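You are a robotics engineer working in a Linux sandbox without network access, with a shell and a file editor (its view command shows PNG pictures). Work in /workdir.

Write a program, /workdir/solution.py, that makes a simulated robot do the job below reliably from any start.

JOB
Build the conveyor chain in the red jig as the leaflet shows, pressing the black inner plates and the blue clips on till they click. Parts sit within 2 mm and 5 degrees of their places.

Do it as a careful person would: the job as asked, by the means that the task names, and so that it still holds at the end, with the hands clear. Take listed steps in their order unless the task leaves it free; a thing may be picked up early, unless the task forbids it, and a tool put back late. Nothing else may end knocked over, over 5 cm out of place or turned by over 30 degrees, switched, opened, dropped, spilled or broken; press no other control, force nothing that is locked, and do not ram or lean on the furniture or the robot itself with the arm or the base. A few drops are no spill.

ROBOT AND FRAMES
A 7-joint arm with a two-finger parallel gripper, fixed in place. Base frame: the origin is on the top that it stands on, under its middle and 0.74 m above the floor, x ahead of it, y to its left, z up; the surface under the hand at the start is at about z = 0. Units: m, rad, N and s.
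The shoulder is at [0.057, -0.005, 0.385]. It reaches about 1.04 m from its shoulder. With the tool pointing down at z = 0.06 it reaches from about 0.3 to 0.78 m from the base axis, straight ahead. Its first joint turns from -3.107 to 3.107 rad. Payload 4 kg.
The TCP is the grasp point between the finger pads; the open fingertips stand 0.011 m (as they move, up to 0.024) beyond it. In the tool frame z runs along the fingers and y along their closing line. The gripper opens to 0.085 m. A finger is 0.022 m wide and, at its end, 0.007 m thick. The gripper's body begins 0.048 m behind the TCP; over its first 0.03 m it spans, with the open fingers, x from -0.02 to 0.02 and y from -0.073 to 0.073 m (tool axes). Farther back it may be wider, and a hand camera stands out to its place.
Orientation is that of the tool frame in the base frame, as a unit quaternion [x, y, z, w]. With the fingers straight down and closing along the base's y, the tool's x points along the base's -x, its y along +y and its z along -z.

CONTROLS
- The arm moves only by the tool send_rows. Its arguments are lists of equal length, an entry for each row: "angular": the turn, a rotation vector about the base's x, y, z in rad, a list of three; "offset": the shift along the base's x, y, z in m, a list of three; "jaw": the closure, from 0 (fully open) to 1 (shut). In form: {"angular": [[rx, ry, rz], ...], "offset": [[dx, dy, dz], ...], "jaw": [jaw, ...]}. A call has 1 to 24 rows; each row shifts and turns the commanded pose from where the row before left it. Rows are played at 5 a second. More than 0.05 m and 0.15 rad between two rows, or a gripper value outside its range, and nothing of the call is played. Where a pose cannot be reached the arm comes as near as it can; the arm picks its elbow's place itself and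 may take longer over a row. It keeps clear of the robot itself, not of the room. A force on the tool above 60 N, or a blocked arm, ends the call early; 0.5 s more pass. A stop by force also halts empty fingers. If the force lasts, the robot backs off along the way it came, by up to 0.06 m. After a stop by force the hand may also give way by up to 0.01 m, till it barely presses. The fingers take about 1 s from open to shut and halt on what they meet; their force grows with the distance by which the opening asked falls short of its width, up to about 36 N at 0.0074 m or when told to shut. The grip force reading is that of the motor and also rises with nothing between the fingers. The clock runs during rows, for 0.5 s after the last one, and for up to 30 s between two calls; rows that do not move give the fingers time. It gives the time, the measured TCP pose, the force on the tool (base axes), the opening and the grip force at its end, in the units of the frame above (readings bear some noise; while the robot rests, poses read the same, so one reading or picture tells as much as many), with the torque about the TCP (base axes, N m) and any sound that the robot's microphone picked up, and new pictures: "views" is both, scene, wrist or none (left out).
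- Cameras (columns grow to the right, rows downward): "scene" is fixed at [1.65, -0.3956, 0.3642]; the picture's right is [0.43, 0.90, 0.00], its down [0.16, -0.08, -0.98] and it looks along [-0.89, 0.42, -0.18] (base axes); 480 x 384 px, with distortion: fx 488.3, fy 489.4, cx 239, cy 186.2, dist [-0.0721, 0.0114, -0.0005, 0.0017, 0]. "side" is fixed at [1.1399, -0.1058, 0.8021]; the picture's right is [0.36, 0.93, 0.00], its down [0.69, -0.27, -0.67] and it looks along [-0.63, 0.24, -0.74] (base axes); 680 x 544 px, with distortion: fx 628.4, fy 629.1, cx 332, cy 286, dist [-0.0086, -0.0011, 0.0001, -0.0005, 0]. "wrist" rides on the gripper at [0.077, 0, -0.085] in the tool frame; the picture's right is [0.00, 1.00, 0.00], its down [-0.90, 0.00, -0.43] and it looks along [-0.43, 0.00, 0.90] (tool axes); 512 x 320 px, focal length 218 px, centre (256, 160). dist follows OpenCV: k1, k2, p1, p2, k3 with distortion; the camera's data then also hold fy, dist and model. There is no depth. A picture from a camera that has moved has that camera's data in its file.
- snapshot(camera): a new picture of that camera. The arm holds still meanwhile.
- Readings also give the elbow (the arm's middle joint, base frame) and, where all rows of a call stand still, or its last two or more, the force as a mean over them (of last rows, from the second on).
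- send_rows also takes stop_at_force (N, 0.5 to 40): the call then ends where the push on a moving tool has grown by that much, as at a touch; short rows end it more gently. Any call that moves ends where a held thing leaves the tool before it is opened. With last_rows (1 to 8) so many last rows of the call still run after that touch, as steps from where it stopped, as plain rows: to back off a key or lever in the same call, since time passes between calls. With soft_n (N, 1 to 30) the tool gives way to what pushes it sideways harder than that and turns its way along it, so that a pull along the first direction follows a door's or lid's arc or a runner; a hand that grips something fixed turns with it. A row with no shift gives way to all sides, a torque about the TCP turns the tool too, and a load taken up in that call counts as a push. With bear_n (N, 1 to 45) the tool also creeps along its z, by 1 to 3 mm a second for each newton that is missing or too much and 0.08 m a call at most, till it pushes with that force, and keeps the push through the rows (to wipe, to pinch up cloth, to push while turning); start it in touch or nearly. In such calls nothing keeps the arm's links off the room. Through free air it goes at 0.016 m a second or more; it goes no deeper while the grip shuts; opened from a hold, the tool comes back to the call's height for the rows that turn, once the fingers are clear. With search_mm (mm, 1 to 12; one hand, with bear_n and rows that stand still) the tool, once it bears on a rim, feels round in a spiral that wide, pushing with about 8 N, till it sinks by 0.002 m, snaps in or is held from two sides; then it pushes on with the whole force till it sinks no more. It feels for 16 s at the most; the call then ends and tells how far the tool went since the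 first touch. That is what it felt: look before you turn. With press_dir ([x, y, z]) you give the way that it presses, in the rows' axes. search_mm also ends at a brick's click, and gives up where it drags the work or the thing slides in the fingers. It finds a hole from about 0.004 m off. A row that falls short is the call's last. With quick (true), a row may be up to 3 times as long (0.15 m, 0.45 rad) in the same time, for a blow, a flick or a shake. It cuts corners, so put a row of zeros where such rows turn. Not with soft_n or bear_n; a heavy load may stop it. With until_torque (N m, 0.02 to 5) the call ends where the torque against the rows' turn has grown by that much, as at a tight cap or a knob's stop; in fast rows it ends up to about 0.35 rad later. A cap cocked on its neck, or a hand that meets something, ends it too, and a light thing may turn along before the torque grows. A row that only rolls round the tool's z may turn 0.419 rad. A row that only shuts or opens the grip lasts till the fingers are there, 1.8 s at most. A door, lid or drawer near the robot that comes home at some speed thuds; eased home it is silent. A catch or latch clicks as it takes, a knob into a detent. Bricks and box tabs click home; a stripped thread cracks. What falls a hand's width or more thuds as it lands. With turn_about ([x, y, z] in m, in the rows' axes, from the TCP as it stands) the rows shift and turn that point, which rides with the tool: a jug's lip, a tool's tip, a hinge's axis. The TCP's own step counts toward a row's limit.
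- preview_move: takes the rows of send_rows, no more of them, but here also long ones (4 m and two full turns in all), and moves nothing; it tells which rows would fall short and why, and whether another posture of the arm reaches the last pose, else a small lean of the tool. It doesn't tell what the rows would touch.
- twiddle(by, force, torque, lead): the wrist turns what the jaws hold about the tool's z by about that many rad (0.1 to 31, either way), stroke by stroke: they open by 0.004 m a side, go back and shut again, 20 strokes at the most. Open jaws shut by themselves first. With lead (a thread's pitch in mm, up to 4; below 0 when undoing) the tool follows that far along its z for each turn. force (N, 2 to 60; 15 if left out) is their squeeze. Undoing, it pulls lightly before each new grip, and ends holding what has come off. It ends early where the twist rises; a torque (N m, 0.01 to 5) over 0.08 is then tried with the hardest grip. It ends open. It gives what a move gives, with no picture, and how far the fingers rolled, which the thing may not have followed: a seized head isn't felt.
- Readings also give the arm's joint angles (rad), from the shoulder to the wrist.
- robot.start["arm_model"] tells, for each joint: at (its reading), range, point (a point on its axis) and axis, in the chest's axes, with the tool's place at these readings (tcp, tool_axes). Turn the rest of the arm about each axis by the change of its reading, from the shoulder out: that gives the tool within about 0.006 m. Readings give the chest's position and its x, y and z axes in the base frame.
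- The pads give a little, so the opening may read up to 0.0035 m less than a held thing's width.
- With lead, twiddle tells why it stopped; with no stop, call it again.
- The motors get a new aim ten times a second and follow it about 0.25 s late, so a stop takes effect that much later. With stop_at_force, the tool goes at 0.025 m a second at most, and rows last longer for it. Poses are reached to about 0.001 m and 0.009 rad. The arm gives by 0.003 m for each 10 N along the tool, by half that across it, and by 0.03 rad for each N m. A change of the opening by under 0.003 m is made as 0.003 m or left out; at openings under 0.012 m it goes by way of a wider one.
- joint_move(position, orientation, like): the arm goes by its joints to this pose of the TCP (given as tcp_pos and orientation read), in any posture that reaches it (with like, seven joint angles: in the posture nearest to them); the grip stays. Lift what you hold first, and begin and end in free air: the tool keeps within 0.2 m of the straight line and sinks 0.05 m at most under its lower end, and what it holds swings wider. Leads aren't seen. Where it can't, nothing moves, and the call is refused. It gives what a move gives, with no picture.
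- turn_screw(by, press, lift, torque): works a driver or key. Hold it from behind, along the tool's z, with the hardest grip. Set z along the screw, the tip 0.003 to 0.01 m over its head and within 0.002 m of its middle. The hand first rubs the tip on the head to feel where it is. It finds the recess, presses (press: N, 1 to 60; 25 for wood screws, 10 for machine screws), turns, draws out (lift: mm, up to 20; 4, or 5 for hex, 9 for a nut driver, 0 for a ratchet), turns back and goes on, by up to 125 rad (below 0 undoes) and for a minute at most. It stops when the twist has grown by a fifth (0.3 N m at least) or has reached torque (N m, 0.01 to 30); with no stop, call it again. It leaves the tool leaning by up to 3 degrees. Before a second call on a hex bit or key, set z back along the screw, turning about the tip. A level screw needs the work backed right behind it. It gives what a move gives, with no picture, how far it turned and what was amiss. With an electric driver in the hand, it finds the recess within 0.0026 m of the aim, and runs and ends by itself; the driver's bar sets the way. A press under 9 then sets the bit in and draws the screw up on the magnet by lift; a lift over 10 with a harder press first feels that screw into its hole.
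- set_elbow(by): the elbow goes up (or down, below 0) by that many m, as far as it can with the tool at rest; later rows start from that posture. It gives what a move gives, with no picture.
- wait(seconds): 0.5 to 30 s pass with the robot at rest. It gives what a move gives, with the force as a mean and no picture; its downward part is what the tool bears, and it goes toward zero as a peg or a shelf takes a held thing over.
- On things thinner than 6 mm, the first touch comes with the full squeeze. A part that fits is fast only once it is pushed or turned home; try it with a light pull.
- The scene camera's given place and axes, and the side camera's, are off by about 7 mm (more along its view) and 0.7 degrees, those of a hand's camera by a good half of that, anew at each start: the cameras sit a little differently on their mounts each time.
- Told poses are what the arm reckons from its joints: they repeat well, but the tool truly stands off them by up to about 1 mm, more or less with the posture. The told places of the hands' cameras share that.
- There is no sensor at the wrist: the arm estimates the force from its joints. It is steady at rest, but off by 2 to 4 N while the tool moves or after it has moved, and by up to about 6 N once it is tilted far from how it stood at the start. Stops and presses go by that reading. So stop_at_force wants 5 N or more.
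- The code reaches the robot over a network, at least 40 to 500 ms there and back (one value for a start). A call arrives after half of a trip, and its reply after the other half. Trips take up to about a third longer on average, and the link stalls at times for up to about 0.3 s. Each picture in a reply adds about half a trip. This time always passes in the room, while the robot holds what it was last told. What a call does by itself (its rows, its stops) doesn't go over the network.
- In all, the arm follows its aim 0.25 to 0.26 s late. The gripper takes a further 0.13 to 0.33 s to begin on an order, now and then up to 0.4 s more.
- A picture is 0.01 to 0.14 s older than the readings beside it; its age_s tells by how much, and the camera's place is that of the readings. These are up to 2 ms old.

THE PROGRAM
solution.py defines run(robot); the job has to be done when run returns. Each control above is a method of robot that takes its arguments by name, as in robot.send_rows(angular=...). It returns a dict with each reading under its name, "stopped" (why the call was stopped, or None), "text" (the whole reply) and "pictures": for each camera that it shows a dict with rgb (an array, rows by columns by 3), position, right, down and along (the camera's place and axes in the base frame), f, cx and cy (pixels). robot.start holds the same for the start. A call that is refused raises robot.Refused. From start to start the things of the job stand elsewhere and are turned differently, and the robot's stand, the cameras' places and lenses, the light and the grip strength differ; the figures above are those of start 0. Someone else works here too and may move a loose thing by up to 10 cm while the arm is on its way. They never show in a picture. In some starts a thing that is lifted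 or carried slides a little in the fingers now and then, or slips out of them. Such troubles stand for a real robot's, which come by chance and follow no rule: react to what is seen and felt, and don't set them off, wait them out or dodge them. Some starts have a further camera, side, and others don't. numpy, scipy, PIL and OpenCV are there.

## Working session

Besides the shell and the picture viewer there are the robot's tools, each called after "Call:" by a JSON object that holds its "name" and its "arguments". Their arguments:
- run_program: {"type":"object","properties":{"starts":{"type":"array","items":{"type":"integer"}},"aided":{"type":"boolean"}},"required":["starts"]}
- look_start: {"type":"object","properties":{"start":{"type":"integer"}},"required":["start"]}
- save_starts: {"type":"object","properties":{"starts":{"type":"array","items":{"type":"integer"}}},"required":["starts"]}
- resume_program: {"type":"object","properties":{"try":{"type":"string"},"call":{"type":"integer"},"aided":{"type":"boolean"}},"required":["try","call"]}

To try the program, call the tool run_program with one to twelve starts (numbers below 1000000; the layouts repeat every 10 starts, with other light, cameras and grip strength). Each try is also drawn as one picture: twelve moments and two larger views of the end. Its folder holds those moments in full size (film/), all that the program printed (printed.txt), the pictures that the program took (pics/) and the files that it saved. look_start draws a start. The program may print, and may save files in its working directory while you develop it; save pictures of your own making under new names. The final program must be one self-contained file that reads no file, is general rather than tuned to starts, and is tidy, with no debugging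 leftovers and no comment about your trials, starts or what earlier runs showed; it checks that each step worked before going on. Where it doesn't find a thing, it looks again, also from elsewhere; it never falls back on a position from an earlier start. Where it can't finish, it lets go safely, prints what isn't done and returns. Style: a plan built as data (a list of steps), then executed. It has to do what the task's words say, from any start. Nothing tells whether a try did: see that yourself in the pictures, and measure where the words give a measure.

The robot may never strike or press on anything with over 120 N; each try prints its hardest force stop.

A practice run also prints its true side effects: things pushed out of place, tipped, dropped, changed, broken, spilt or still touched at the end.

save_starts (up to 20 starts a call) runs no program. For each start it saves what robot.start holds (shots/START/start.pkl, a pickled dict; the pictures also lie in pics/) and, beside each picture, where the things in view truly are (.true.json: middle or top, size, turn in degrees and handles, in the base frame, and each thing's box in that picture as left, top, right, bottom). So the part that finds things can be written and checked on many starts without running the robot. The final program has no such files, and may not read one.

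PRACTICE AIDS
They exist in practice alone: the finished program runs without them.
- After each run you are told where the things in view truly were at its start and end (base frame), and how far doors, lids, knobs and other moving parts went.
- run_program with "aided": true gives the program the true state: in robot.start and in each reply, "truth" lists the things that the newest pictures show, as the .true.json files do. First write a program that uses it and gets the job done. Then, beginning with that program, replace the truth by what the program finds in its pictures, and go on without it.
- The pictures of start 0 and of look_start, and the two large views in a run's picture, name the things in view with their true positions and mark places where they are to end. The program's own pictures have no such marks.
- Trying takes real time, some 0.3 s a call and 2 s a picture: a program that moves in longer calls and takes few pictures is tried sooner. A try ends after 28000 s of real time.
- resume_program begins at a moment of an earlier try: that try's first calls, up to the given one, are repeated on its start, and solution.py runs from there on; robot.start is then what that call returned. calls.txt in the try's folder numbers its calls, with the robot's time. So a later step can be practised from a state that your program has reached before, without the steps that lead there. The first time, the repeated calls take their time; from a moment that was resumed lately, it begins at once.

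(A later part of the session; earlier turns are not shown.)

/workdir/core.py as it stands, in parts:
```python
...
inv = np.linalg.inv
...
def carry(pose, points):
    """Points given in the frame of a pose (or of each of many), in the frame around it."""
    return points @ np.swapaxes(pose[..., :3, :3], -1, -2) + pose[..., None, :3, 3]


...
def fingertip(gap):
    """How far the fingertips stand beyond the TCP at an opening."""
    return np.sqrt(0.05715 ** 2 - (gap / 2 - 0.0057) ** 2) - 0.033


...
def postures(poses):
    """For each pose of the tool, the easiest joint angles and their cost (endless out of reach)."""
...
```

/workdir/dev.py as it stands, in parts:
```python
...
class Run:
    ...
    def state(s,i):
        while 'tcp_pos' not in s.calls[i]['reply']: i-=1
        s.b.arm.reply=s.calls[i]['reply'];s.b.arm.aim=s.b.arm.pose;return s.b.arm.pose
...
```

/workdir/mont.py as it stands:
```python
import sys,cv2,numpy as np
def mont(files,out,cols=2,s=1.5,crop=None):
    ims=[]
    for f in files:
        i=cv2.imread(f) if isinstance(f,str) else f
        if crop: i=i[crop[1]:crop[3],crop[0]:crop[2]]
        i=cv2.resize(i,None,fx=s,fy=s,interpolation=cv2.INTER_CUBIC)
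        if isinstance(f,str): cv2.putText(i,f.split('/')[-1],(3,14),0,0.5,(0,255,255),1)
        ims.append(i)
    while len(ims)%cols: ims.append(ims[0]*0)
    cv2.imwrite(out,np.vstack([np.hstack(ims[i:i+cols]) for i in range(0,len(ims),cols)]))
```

```bash
cd /workdir && cat > tmp/jg.sh <<'EOF'
#!/bin/sh
for d in "$@"; do echo "== $d"; grep -v -E "survey|^ *[0-9]+ +[0-9]+ drop$|!! approach" $d/trace.txt | sed -E 's/ q=.*//; s/place=\[[^]]*\] //; s/kind=[a-z ]*(score)/\1/; s/grasp at \[[^]]*\]/grasp/; s/## .*attempt/##/; s/; the commanded.*//; s/^ *([0-9]+) +[0-9]+ +/\1 /; s/\.[0-9]+([],])/\1/g; s/fallen score=/F/; s/ at=/ /; s/tilt=([0-9]+)\.[0-9]+/t\1/; s/the fingers //' | cut -c1-70 | tr '\n' '|' | sed 's/|\([0-9]* get\)/\n\1/g'; echo; done
EOF
chmod +x tmp/jg.sh; tmp/jg.sh runs/027_start60 runs/027_start66 runs/027_start67
```

```text
== runs/027_start60
27 get inner plate 0|29 grasp cost 1.0 grip 0 pitch -0.2 direct 1
38 get inner plate 1|55 F0.49 [-351, 80, 9] t0|72 F0.46 [-351, 80, 8] t0|81 grasp cost 1.2 grip 0 pitch -0.3 direct 1
90 get inner plate 2|99 F0.68 [-252, 4, 23] t0 true=2.1mm,0|103 grasp cost 0.4 grip 0 pitch -0.3 direct 1
112 get inner plate 3|120 F0.85 [178, -41, -0] t0 true=0.7mm,0|122 grasp cost 8.2 grip 1 pitch 0.0 direct 1|131 put aside
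131 get outer plate 0|134 grasp cost 2.8 grip 0 pitch 0.6 direct 1
143 get outer plate 1|158 F0.63 [-322, 132, 4] t21 true=0.5mm,24|167 DRAG |167 ## 1: the outer plate had to be drawn into the open first|190 F0.83 [-314, 173, -0] t0 true=0.7mm,0|195 grasp cost 0.2 grip 0 pitch -0.1 direct 1
207 get outer plate 2|221 F0.62 [-271, 79, 10] t9 true=0.9mm,7|228 DRAG |228 ## 1: the outer plate had to be drawn into the open first|240 F0.69 [-254, 104, 8] t0 true=0.4mm,0|249 grasp cost 0.4 grip 0 pitch -0.2 direct 1|252 ## 2: did not close on the outer plate|264 F0.34 [-248, 102, 22] t61 true=15.6mm,0|280 F0.33 [-255, 104, 15] t33 true=7.0mm,0|292 grasp cost 11.4 grip 1 pitch -0.3 direct 1
305 get outer plate 3|317 F0.71 [-317, 141, -0] t0 true=0.8mm,0|320 grasp cost 11.6 grip 1 pitch 0.0 direct 1|331 put aside
331 get clip 0|334 grasp cost 3.6 grip 0 pitch 0.5 direct 1
343 get clip 1|352 F0.91 [104, -54, -0] t0 true=0.6mm,0|352 ## 1: no clip lies where can take it|354 ## 2: no clip lies where can take it|356 ## 3: no clip lies where can take it|358 ## 4: no clip lies where can take it|360 ## 5: no clip lies where can take it|362 ## 6: no clip lies where can take it|364 ## 7: no clip lies where can take it|366 ## 8: no clip lies where can take it|366 ## LOST|
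== runs/027_start66
27 get inner plate 0|29 grasp cost 1.0 grip 0 pitch -0.2 direct 1
38 get inner plate 1|46 F0.86 [-116, 65, -0] t0 true=0.4mm,0|48 grasp cost 4.5 grip 0 pitch -0.3 direct 1
57 get inner plate 2|65 F0.87 [15, -64, -0] t0 true=0.3mm,0|67 grasp cost 4.9 grip 0 pitch -0.3 direct 1
76 get inner plate 3|89 F0.65 [-281, 80, 15] t37 true=0.6mm,39|95 DRAG |95 ## 1: the inner plate had to be drawn into the open first|109 F0.85 [-284, 78, 8] t0 true=0.4mm,0|116 grasp cost 1.6 grip 0 pitch -0.1 direct 1|125 put aside
125 get clip 0|131 grasp cost 0.1 grip 0 pitch 0.0 direct 1
140 get clip 1|161 F0.83 [-333, 214, -0] t0 true=0.4mm,0|166 grasp cost 2.5 grip 0 pitch 0.1 direct 1
175 get clip 2|204 F0.78 [-309, 166, 15] t22 true=0.9mm,21|209 DRAG |209 ## 1: the clip had to be drawn into the open first|239 F0.89 [-339, 251, -0] t0 true=0.8mm,0|244 grasp cost 5.9 grip 0 pitch 0.4 direct 1
253 get clip 3|265 F0.90 [74, -66, -0] t0|267 grasp cost 8.3 grip 0 pitch -0.4 direct 1|276 put aside
276 get outer plate 0|279 grasp cost 0.3 grip 0 pitch -0.1 direct 1
289 get outer plate 1|310 F0.66 [-315, 157, 9] t0|315 grasp cost 1.5 grip 0 pitch 0.4 direct 1
324 get outer plate 2|337 F0.40 [-226, 64, 12] t13|356 F0.66 [-226, 63, 10] t0|364 DRAG |364 ## 1: the outer plate had to be drawn into the open first|374 F0.43 [-218, 57, 22] t30|393 F0.58 [-304, 157, 10] t0|401 DRAG |401 ## 2: the outer plate had to be drawn into the open first|409 F0.65 [-187, 68, 8] t0|412 grasp cost 11.3 grip 1 pitch 0.0 direct 1
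422 get outer plate 3|434 F0.68 [-275, 33, 17] t15|441 grasp cost 32.3 grip 0 pitch 0.2 direct 0|450 put aside|452 grasp cost 0.0 grip 0 pitch 0.0 direct 1|461 put aside|
== runs/027_start67
27 get outer plate 0|33 grasp cost 0.2 grip 0 pitch -0.1 direct 1
42 get outer plate 1|55 F0.35 [-278, 143, 8] t0 true=8.5mm,0|78 F0.48 [-282, 135, 8] t0 true=0.4mm,0|84 grasp cost 2.2 grip 0 pitch 0.6 direct 1
93 get outer plate 2|104 F0.71 [-183, 74, 22] t0 true=0.6mm,1|108 grasp cost 0.3 grip 0 pitch -0.1 direct 1
117 get outer plate 3|126 F0.75 [-211, -67, 7] t19 true=1.1mm,22|131 DRAG |131 ## 1: the outer plate had to be drawn into the open first|139 F0.86 [-231, -97, -0] t0 true=0.8mm,0|143 grasp cost 11.0 grip 0 pitch -0.2 direct 1|152 put aside
152 get inner plate 0|156 grasp cost 0.3 grip 0 pitch 0.1 direct 1
165 get inner plate 1|177 F0.84 [-286, 72, 13] t13|184 DRAG |184 ## 1: the inner plate had to be drawn into the open first|195 F0.83 [-262, 68, 9] t0|202 grasp cost 25.7 grip 0 pitch -0.3 direct 1|204 ## 2: met something over the inner plate|214 F0.58 [-262, 68, 8] t0|219 grasp cost 40.6 grip 0 pitch -0.3 direct 1|221 ## 3: met something over the inner plate|231 F0.56 [-262, 69, 9] t0|239 grasp cost 0.8 grip 0 pitch -0.2 direct 1|242 ## 4: did not close on the inner plate|258 F0.47 [-226, -58, 4] t20|271 F0.60 [-226, -58, 4] t19|279 DRAG |279 ## 5: the inner plate had to be drawn into the open first|287 F0.87 [-231, -88, -0] t0|292 grasp cost 3.7 grip 0 pitch -0.3 direct 1
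301 get inner plate 2|312 F0.76 [-337, 41, 9] t0|318 grasp cost 11.1 grip 1 pitch -0.3 direct 1|321 ## 1: did not close on the inner plate|337 F0.82 [-337, 38, 8] t0|341 grasp cost 13.2 grip 1 pitch 0.0 direct 1|344 ## 2: did not close on the inner plate|360 F0.40 [-336, 40, 13] t13|378 F0.39 [-334, 45, 14] t8|384 grasp cost 0.2 grip 0 pitch -0.1 direct 1|387 ## 3: did not close on the inner plate|399 F0.34 [-262, 68, 9] t0|419 F0.28 [-262, 68, 13] t11|425 grasp cost 0.7 grip 0 pitch -0.3 direct 1
434 get inner plate 3|451 F0.80 [-408, 44, 9] t19 true=0.9mm,20|462 DRAG |462 ## 1: the inner plate had to be drawn into the open first|479 F0.87 [-434, 49, -0] t0 true=0.7mm,0|486 ## 2: the arm fell short of its aim|487 ## 3: the arm fell short of its aim|488 ## 4: the arm fell short of its aim|490 grasp cost 6.2 grip 0 pitch 0.5 direct 1|491 ## 5: the arm fell short of its aim|517 F0.87 [-434, 49, -0] t0 true=0.6mm,0|529 grasp cost 21.6 grip 0 pitch 0.5 direct 1|541 !! put_aside: the arm fell short of its aim|543 !! put_aside: the arm fell short of its aim|543 !! recover: the arm fell short of its aim|Traceback (most recent call last):|  File "solution.py", line 1654, in run|    else: part=b.put_aside();b.parts.append(part);b.astray=None|               ~~~~~~~~~~~^^|  File "/workdir/devlog.py", line 56, in g|    try: r=f(s,*a,**kw)|           ~^^^^^^^^^^^|  File "solution.py", line 1430, in put_aside|    index = self.go(shift(z=CARRY_HEIGHT) @ tools, np.where(room > 0, |  File "solution.py", line 1025, in go|    self.arm.travel(path)|    ~~~~~~~~~~~~~~~^^^^^^|  File "solution.py", line 341, in travel|    self.follow(piece, rest=2)|    ~~~~~~~~~~~^^^^^^^^^^^^^^^|  File "solution.py", line 289, in follow|    raise Failure(self.reply["stopped"] or "the arm fell short of its |<run_path>.Failure: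 the arm fell short of its aim||During handling of the above exception, another exception occurred:||Traceback (most recent call last):|  File "/workdir/devlog.py", line 97, in run|    try: plain(robot)|         ~~~~~^^^^^^^|  File "solution.py", line 1655, in run|    except Failure: b.recover(False)|                    ~~~~~~~~~^^^^^^^|  File "/workdir/devlog.py", line 56, in g|    try: r=f(s,*a,**kw)|           ~^^^^^^^^^^^|  File "solution.py", line 1573, in recover|    self.put_aside()|    ~~~~~~~~~~~~~~^^|  File "/workdir/devlog.py", line 56, in g|    try: r=f(s,*a,**kw)|           ~^^^^^^^^^^^|  File "solution.py", line 1430, in put_aside|    index = self.go(shift(z=CARRY_HEIGHT) @ tools, np.where(room > 0, |  File "solution.py", line 1025, in go|    self.arm.travel(path)|    ~~~~~~~~~~~~~~~^^^^^^|  File "solution.py", line 341, in travel|    self.follow(piece, rest=2)|    ~~~~~~~~~~~^^^^^^^^^^^^^^^|  File "solution.py", line 289, in follow|    raise Failure(self.reply["stopped"] or "the arm fell short of its |<run_path>.Failure: the arm fell short of its aim|
```

```bash
cd /workdir && tmp/jg.sh runs/027_start63 | cut -c1-1900; cat tmp/sf.py
```

```text
== runs/027_start63
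36 get outer plate 0|40 grasp cost 0.3 grip 0 pitch -0.1 direct 1
49 get outer plate 1|74 F0.34 [-346, 24, 9] t9 true=18.0mm,0|108 F0.36 [-347, 25, 11] t0 true=16.2mm,0|115 grasp cost 9.4 grip 1 pitch -0.4 direct 1
128 get outer plate 2|137 F0.50 [-166, -50, 0] t0 true=1.4mm,0|156 F0.65 [-166, -50, 0] t0 true=0.9mm,0|164 grasp cost 2.6 grip 0 pitch -0.3 direct 1
173 get outer plate 3|187 F0.34 [-311, 32, 9] t11 true=7.9mm,5|219 F0.47 [-310, 25, 13] t6 true=2.8mm,5|231 DRAG |231 ## 1: the outer plate had to be drawn into the open first|253 F0.52 [-326, 32, 13] t9 true=1.6mm,1|287 F0.38 [-326, 33, 16] t10 true=4.0mm,1|290 ## 2: no outer plate lies where can take it|294 ## 3: no outer plate lies where can take it|296 ## 4: no outer plate lies where can take it|298 ## 5: no outer plate lies where can take it|300 ## 6: no outer plate lies where can take it|302 ## 7: no outer plate lies where can take it|304 ## 8: no outer plate lies where can take it|304 ## LOST
304 get clip 0|307 grasp cost 0.2 grip 0 pitch 0.0 direct 1
320 get clip 1|344 F0.33 [-216, 91, 27] t28 true=5.2mm,0|365 F0.65 [-216, 90, 22] t0 true=0.7mm,0|370 grasp cost 4.2 grip 0 pitch 0.5 direct 1
379 get clip 2|407 F0.89 [-292, 178, 8] t0 true=1.3mm,1|413 DRAG |413 ## 1: the clip had to be drawn into the open first|441 F0.81 [-278, 188, 5] t13 true=1.5mm,14|450 DRAG |450 ## 2: the clip had to be drawn into the open first|475 F0.89 [-277, 191, 5] t11 true=0.6mm,13|485 DRAG |485 ## 3: the clip had to be drawn into the open first|512 F0.83 [-273, 195, 4] t14 true=0.7mm,11|521 DRAG |521 ## 4: the clip had to be drawn into the open first|548 F0.82 [-272, 197, 0] t0 true=0.3mm,0|557 DRAG |557 ## 5: the clip had to be drawn into the open first|584 F0.84 [-265, 231, 0] t0 true=0.4mm,0|590 grasp cost 5.6 grip 0 pitch 0.4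 direct 1
599 get clip 3|623 F0.69 [-341, 152, 8] t0 true=0.9mm,0|632 DRAG |632 ## 1: the clip had to be drawn into the open first|663 F0.86 [-315, 137, 8] t0 true=0.8mm,0|673 DRAG |673 ## 2: the clip had to be drawn into the open first|698 F0.82 [-292, 135, 6] t0 true=2.0mm,0|704 grasp cost 15.2 grip 0 pitch 0.4 direct 1|707 ## 3: did not close on the clip|737 F0.50 [-383, 55, 10] t0 true=1.4mm,180|774 F0.52 [-383, 56, 11] t0 true=0.6mm,180|781 grasp cost 11.4 grip 0 pitch -0.1 direct 1|783 ## 4: met something over the clip|818 F0.31 [-383, 56, 19] t18 true=7.2mm,180|848 F0.24 [-380, 63, 26] t86 true=15.4mm,180|858 grasp cost 8.6 grip 0 pitch 0.4 direct 1|861 ## 5: did not close on the clip|894 F0.28 [-378, 65, 24] t84 true=15.4mm,180|927 F0.18 [-369, 53, 20] t11 true=16.2mm,180|934 grasp cost 0.6 grip 0 pitch -0.1 direct 1|937 ## 6: did not close on the clip|965 F0.30 [-374, 60, 23] t16 true=15.1mm,180|1001 F0.20 [-372, 56, 24] t24 true=16.1mm,180|1019 grasp cost 9.3 grip 0 pitch 0.5 direct 1|1022 ## 7: did not close on the clip|1053 F0.32 [-369, 70, 26] t66|1084 F0.19 [-372, 62, 21] t20 true=16.1mm,180|1093 grasp cost 10.7 grip 0 pitch 0.2 direct 1|1096 ## 8: did not close on the clip|1097 ## LOST
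1097 get inner plate 0|1103 grasp cost 0.3 grip 0 pitch 0.0 direct 1
1112 get inner plate 1|1123 F0.38 [-127, 78, 12] t77|1143 F0.52 [-249, 88, 18] t0|1151 grasp cost 35.7 grip 0 pitch 0.7 direct 1
1160 get inner plate 2|1189 F0.41 [-326, 140, 10] t0|1219 F0.41 [-326, 140, 12] t6|1232 grasp cost 0.2 grip 0 pitch -0.1 direct 1|1235 ## 1: did not close on the inner plate|1259 F0.59 [-259, 23, 20] t5|1280 F0.54 [-260, 23, 19] t5|1288 grasp cost 51.9 grip 0 pitch -0.5 direct 0|1296 put aside|1298 grasp cost 0.1 grip 0 pitch -0.1 direct 1
1311 get inner plate 3|1328 F0.37 [-270, -31, 21] t18 true=3.0mm,0|1350 F0.62 [-269, -31, 18] t0 true=1.1mm,0|1362 grasp cost 0.3 grip 0 pitch 0.1 direct 1|1365 ## 1: did not close on the inner plate|1391 F0.38 [-330, 113, 14] t9|1422 F0.40 [-330, 113, 13] t10|1427 grasp cost 9.3 grip 0 pitch -0.4 direct 1|1430 ## 2: did not close on the inner plate|1465 F0.48 [-270, -46, 19] t10 true=2.8mm,0|1482 F0.53 [-270, -44, 18] t0 true=0.9mm,0|1491 DRAG |1491 ## 3: the inner plate had to be drawn into the open first|1504 F0.35 [-123, 81, 11] t73|1521 F0.53 [-257, -40, 19] t0 true=2.0mm,0|1528 grasp cost 34.1 grip 0 pitch 0.7 direct 1|1546 put aside|
"usage: sf.py RUN:call ... : the last 4 views of a 'fallen' note with the fitted pose (magenta) and the true centre (red)"
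import sys;sys.path.insert(0,'/workdir')
from dev import *
ims=[];RR={}
for a in sys.argv[1:]:
    d,c=a.split(':');R=RR[d]=RR.get(d) or Run('runs/'+d);n=[n for n in R.notes if n['call']==int(c) and n['tag']=='fallen'][0];K=KIND[n['kind']];P=Part(K,n['pose'] if n['pose'] is not None else shift(*n['place']));tt=[]
    V=[R.view(i) for i in [p for p in R.pics if p<=int(c)][-4:]]
    for v in V:
        im=bgr(v,3);dots(v,im,P.pose,K.edges,(255,0,255),3,1)
        T=sorted([t for t in v.truth if NAME.get(t['name']) is K],key=lambda t:np.linalg.norm(t['centre']-P.centre))[:1]
        for t in T: dots(v,im,np.eye(4),np.array([t['centre']]),(0,0,255),3,3);tt.append((t['centre'],t.get('tilt')))
        c0=np.int32(3*v.pixels(carry(inv(v.pose),P.centre[None]))[0]);x,y=np.clip(c0-170,0,(1536-340,960-340));ims.append(label(im[y:y+340,x:x+340].copy(),'%s:%d'%(d[4:],v.call)))
    ims+=[ims[0]*0]*(-len(ims)%4);print(a,'fit',P.centre,'true',tt[:1],tt[-1:])
mont(ims,'tmp/a.png',4,1)
```

View /workdir/runs/027_start63/film.png

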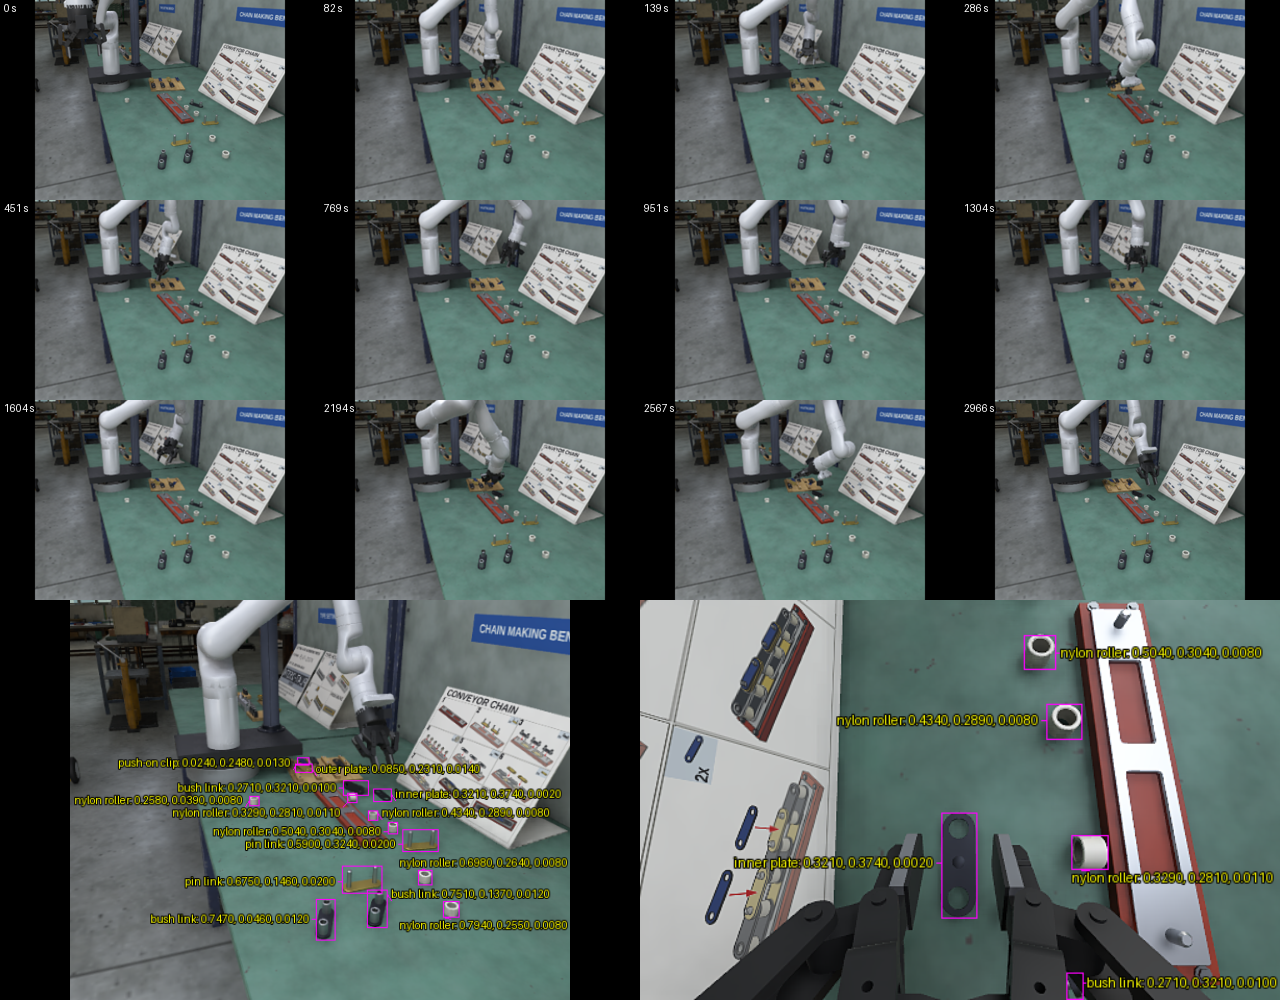

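```bash
cd /workdir && export OMP_NUM_THREADS=1 && python3 tmp/sf.py 027_start60:240 027_start67:195 027_start67:312 027_start63:74 027_start63:774
```

```text
027_start60:240 fit [0.245 0.288 0.01 ] true [([0.245, 0.288, 0.01], 0)] [([0.245, 0.288, 0.01], 0)]
027_start67:195 fit [0.237 0.304 0.011] true [([0.251, 0.213, 0.02], 0)] [([0.251, 0.213, 0.02], 0)]
027_start67:312 fit [0.162 0.276 0.012] true [([0.251, 0.213, 0.02], 0)] [([0.251, 0.213, 0.02], 0)]
027_start63:74 fit [0.055 0.258 0.011] true [([0.052, 0.276, 0.01], 0)] [([0.052, 0.276, 0.01], 0)]
027_start63:774 fit [0.018 0.291 0.013] true [([0.018, 0.29, 0.013], 180)] [([0.018, 0.29, 0.013], 180)]
```

View /workdir/tmp/a.png

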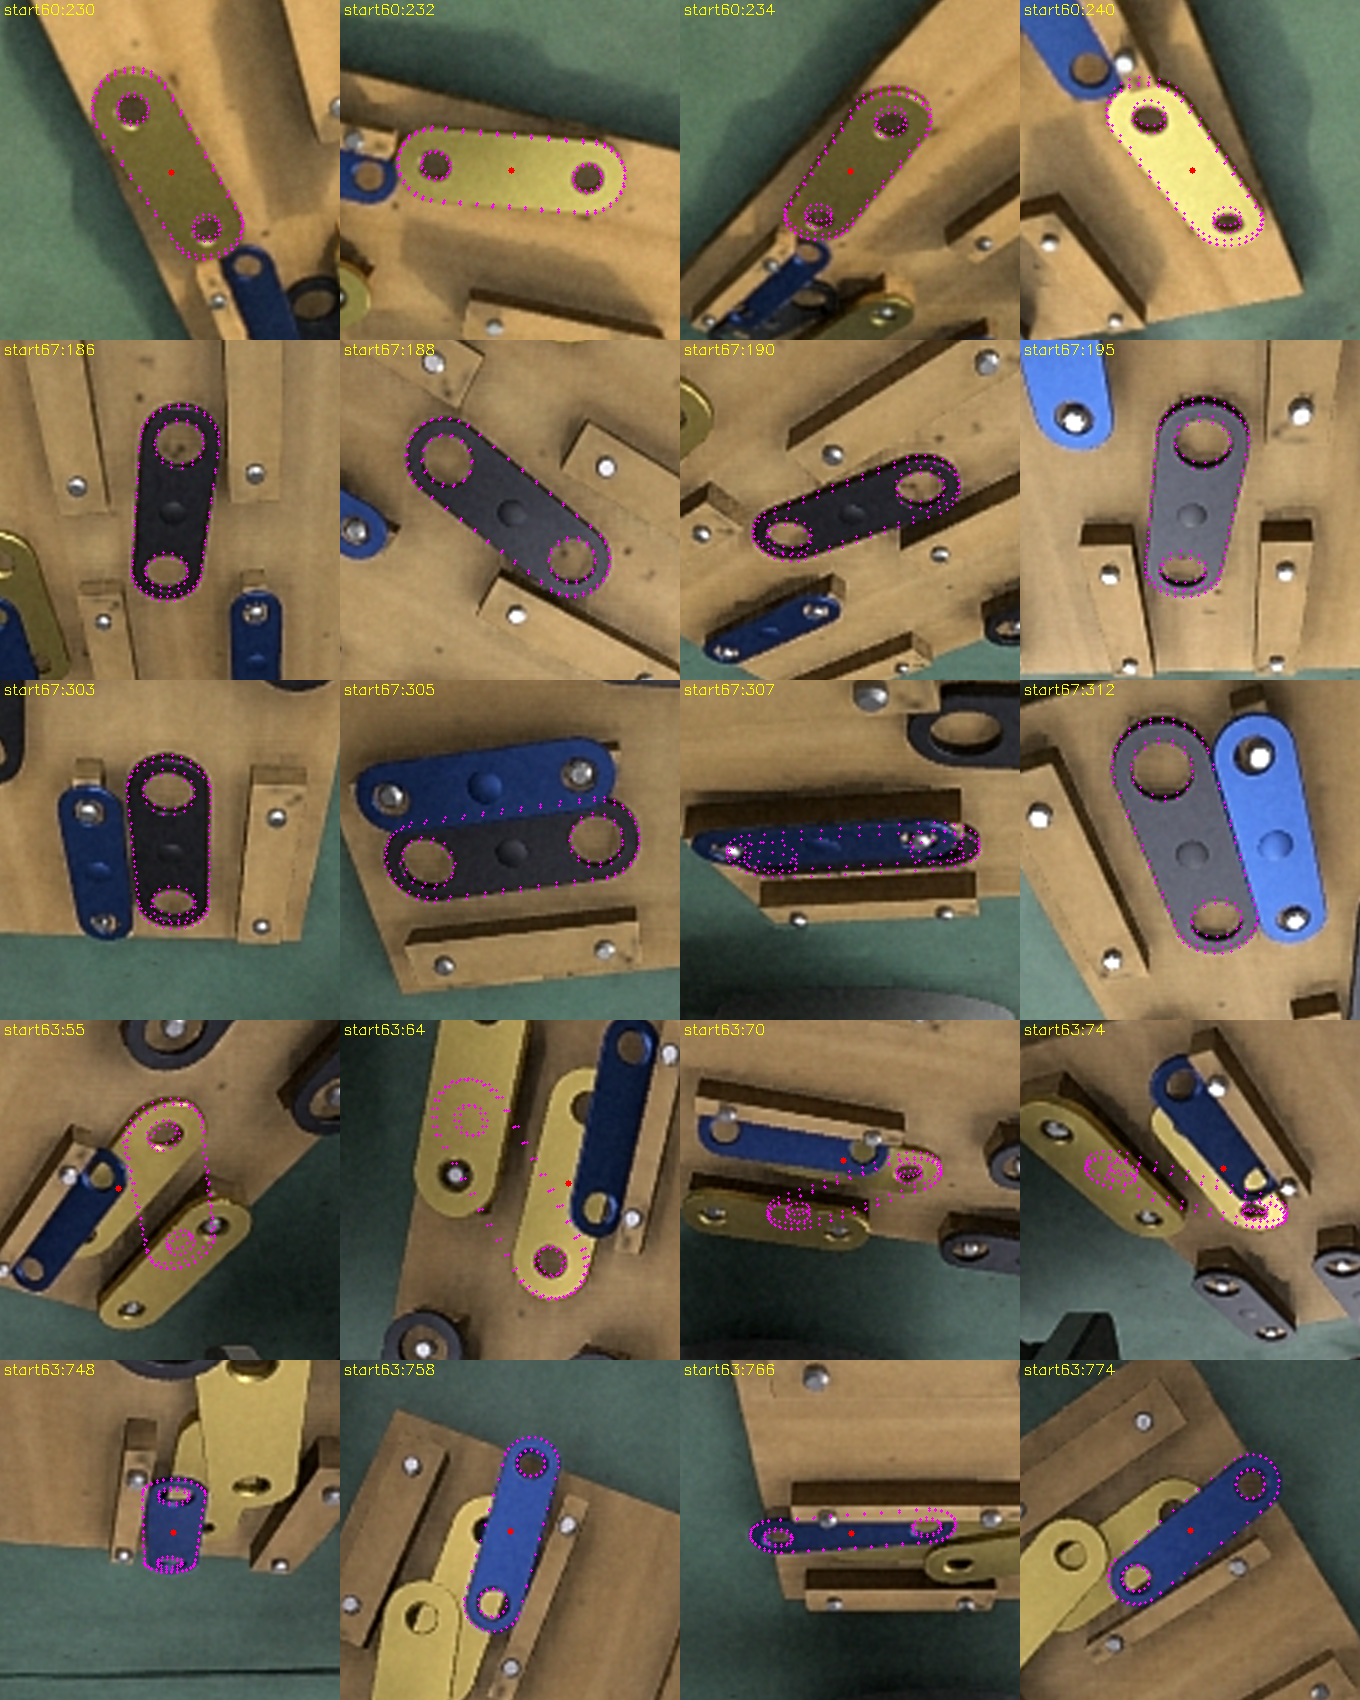

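```bash
cd /workdir && export OMP_NUM_THREADS=1 && python3 - <<'EOF'
from dev import *
def show(d,rng):
    R=Run('runs/'+d);J=inv(R.b.jig)
    for i in rng:
        e=R.calls[i];r=e['reply'];kw=e['kw']
        if 'tcp_pos' not in r or e['name']!='send_rows': continue
        T=R.state(i);tip=carry(J@T,np.array([[0,0,fingertip(r['finger_gap'])]]))[0]*1e3
        print(i,len(kw['offset']),{k:v for k,v in kw.items() if k in('bear_n','stop_at_force')},'tip',tip.round(1),'z',T[:3,2].round(2),'gap %.1f'%(r['finger_gap']*1e3),'F',np.round(r['ft_force']),(r['stopped'] or '')[:60])
    print('board',carry(J@R.b.board,np.array([[-.1,-.1,0],[.1,-.1,0],[.1,.1,0],[-.1,.1,0]]))[:,:2].round(3).tolist())
    return R
R=show('027_start63',[447,448,449,482,483,484])
for n in R.notes:
    if n['tag']=='fallen' and n['call'] in(441,475): print(carry(inv(R.b.jig)@n['pose'],np.array([[-.035,0,0],[.035,0,0]])))
R=show('027_start60',range(249,253))
for n in R.notes:
    if n['tag']=='fallen' and n['call'] in(240,264): print([(k[:3],(carry(inv(R.b.jig),p[None,:3,3])[0]*1e3).round().tolist()) for k,p in n['known'] if k[:3] in('out','cli','inn')])
R=Run('runs/027_start67')
for i in range(483,492): print(i,R.calls[i]['name'],np.round(R.calls[i]['reply'].get('joint angles',0),2),R.calls[i]['reply'].get('tcp_pos'),postures(R.calls[i+1]['aim'])[0].round(2))
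for i in range(536,544): print(i,R.calls[i]['name'],np.round(R.calls[i]['reply'].get('joint angles',0),2),R.calls[i]['reply'].get('tcp_pos'))
EOF
```

```text
447 3 {} tip [-278.7  189.    73.5] z [ 0.  0. -1.] gap 0.0 F [-2. -1.  0.] 
448 23 {'stop_at_force': 8.0} tip [-278.7  188.6   10. ] z [-0.  0. -1.] gap 0.0 F [-3.  1.  2.] stopped in row 23: the force on the tool changed by as much 
449 20 {'bear_n': 5.0} tip [-271.   226.8    0.8] z [-0. -0. -1.] gap 0.0 F [-2. -4.  6.] 
482 3 {} tip [-277.2  191.8   74.5] z [-0.01  0.   -1.  ] gap 0.0 F [-2. -0. -0.] 
483 23 {'stop_at_force': 8.0} tip [-277.8  191.8    9.2] z [ 0. -0. -1.] gap 0.0 F [-1. -1.  2.] stopped in row 23: the force on the tool changed by as much 
484 20 {'bear_n': 5.0} tip [-270.1  229.7    0.9] z [-0.   -0.01 -1.  ] gap 0.0 F [-3. -5.  6.] 
board [[-0.228, -0.034], [-0.184, 0.162], [-0.38, 0.206], [-0.423, 0.01]]
[[-0.303  0.214  0.   ]
 [-0.254  0.164  0.01 ]]
[[-0.302  0.217  0.001]
 [-0.253  0.167  0.01 ]]
249 1 {} tip [-244.4  104.9   67.1] z [-0.2  -0.03 -0.98] gap 43.5 F [-0.  0. -1.] 
250 3 {} tip [-241.6  106.6   63. ] z [-0.19 -0.03 -0.98] gap 43.5 F [ 0.  0. -0.] 
251 16 {'stop_at_force': 8.0} tip [-249.4  104.4   17.2] z [-0.19 -0.03 -0.98] gap 43.5 F [ 2. -0. -0.] 
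252 3 {} tip [-250.   104.4   16.1] z [-0.19 -0.03 -0.98] gap 15.7 F [2. 0. 0.] 
board [[-0.382, -0.074], [-0.182, -0.078], [-0.178, 0.122], [-0.378, 0.126]]
[('inn', [-226.0, -6.0, 18.0]), ('inn', [-352.0, 81.0, 8.0]), ('cli', [-334.0, -3.0, 18.0]), ('inn', [120.0, -140.0, -0.0]), ('out', [-330.0, 53.0, 19.0]), ('cli', [-333.0, 94.0, 18.0])]
[('inn', [-352.0, 81.0, 8.0]), ('cli', [-334.0, -3.0, 18.0]), ('inn', [120.0, -140.0, -0.0]), ('out', [-330.0, 53.0, 19.0]), ('inn', [-228.0, -2.0, 18.0]), ('cli', [-318.0, 94.0, 18.0])]
483 send_rows [ 1.73  0.64  0.04  2.28  0.22  0.07 -0.51] [0.0243, 0.3653, 0.1086] [ 1.46  0.67 -0.32  2.28  1.29  0.25 -1.56]
484 send_rows [ 1.41  0.82 -0.66  2.33  1.66  0.7  -2.63] [0.0238, 0.3464, 0.0994] [ 1.46  0.78 -0.59  2.35 -1.49 -0.64  0.49]
485 send_rows [ 1.83  0.8  -0.3   2.27  1.3   0.63 -3.05] [0.025, 0.3163, 0.0904] [ 1.51  0.94 -0.78  2.28 -1.72 -1.   -0.03]
486 send_rows [ 1.95  0.83 -0.19  2.18  0.98  0.66 -3.07] [0.0261, 0.2992, 0.0853] [ 1.57  0.98 -0.74  2.19 -1.9  -1.07 -0.19]
487 send_rows [ 1.93  0.84 -0.2   2.16  0.94  0.68 -3.06] [0.0259, 0.2982, 0.0844] [ 1.57  0.99 -0.74  2.16 -1.93 -1.07 -0.19]
488 send_rows [ 1.95  0.84 -0.2   2.16  0.94  0.68 -3.08] [0.0256, 0.2969, 0.0844] [ 1.58  0.99 -0.74  2.17 -1.93 -1.08 -0.21]
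489 send_rows [ 1.96  0.85 -0.18  2.14  0.87  0.7  -3.06] [0.026, 0.2944, 0.0831] [ 1.58  1.   -0.73  2.14 -1.97 -1.09 -0.23]
490 send_rows [ 1.96  0.85 -0.18  2.14  0.87  0.7  -3.06] [0.026, 0.2945, 0.0831] [ 1.58  1.   -0.73  2.14 -1.97 -1.09 -0.23]
491 send_rows [ 1.96  0.85 -0.18  2.14  0.87  0.7  -3.06] [0.026, 0.2945, 0.0831] [ 1.58  1.   -0.73  2.14 -1.96 -1.09 -0.23]
536 send_rows [ 0.53  0.48 -1.09  2.4  -1.82 -0.94  0.75] [0.2523, 0.2733, 0.2403]
537 joint_move [ 0.69  0.37 -0.85  2.41 -1.87 -0.79  0.82] [0.252, 0.2736, 0.2402]
538 joint_move [ 0.83  0.32 -0.66  2.41 -1.9  -0.7   0.86] [0.2518, 0.2731, 0.24]
539 send_rows [ 0.21  0.39 -0.55  2.26 -1.69 -0.24  1.68] [0.4204, 0.2623, 0.2399]
540 send_rows [-0.56  1.02 -1.37  1.91 -1.92 -0.74  2.88] [0.5368, 0.2074, 0.2403]
541 send_rows [-0.54  1.62 -2.02  1.79 -1.58 -1.52  3.06] [0.5596, 0.1738, 0.2401]
542 send_rows [-0.43  0.96 -2.09  1.82 -2.04 -1.7   2.03] [0.4127, 0.1894, 0.4196]
543 send_rows [-0.56  1.74 -2.15  1.86 -1.52 -1.75  3.06] [0.5391, 0.126, 0.2195]
```

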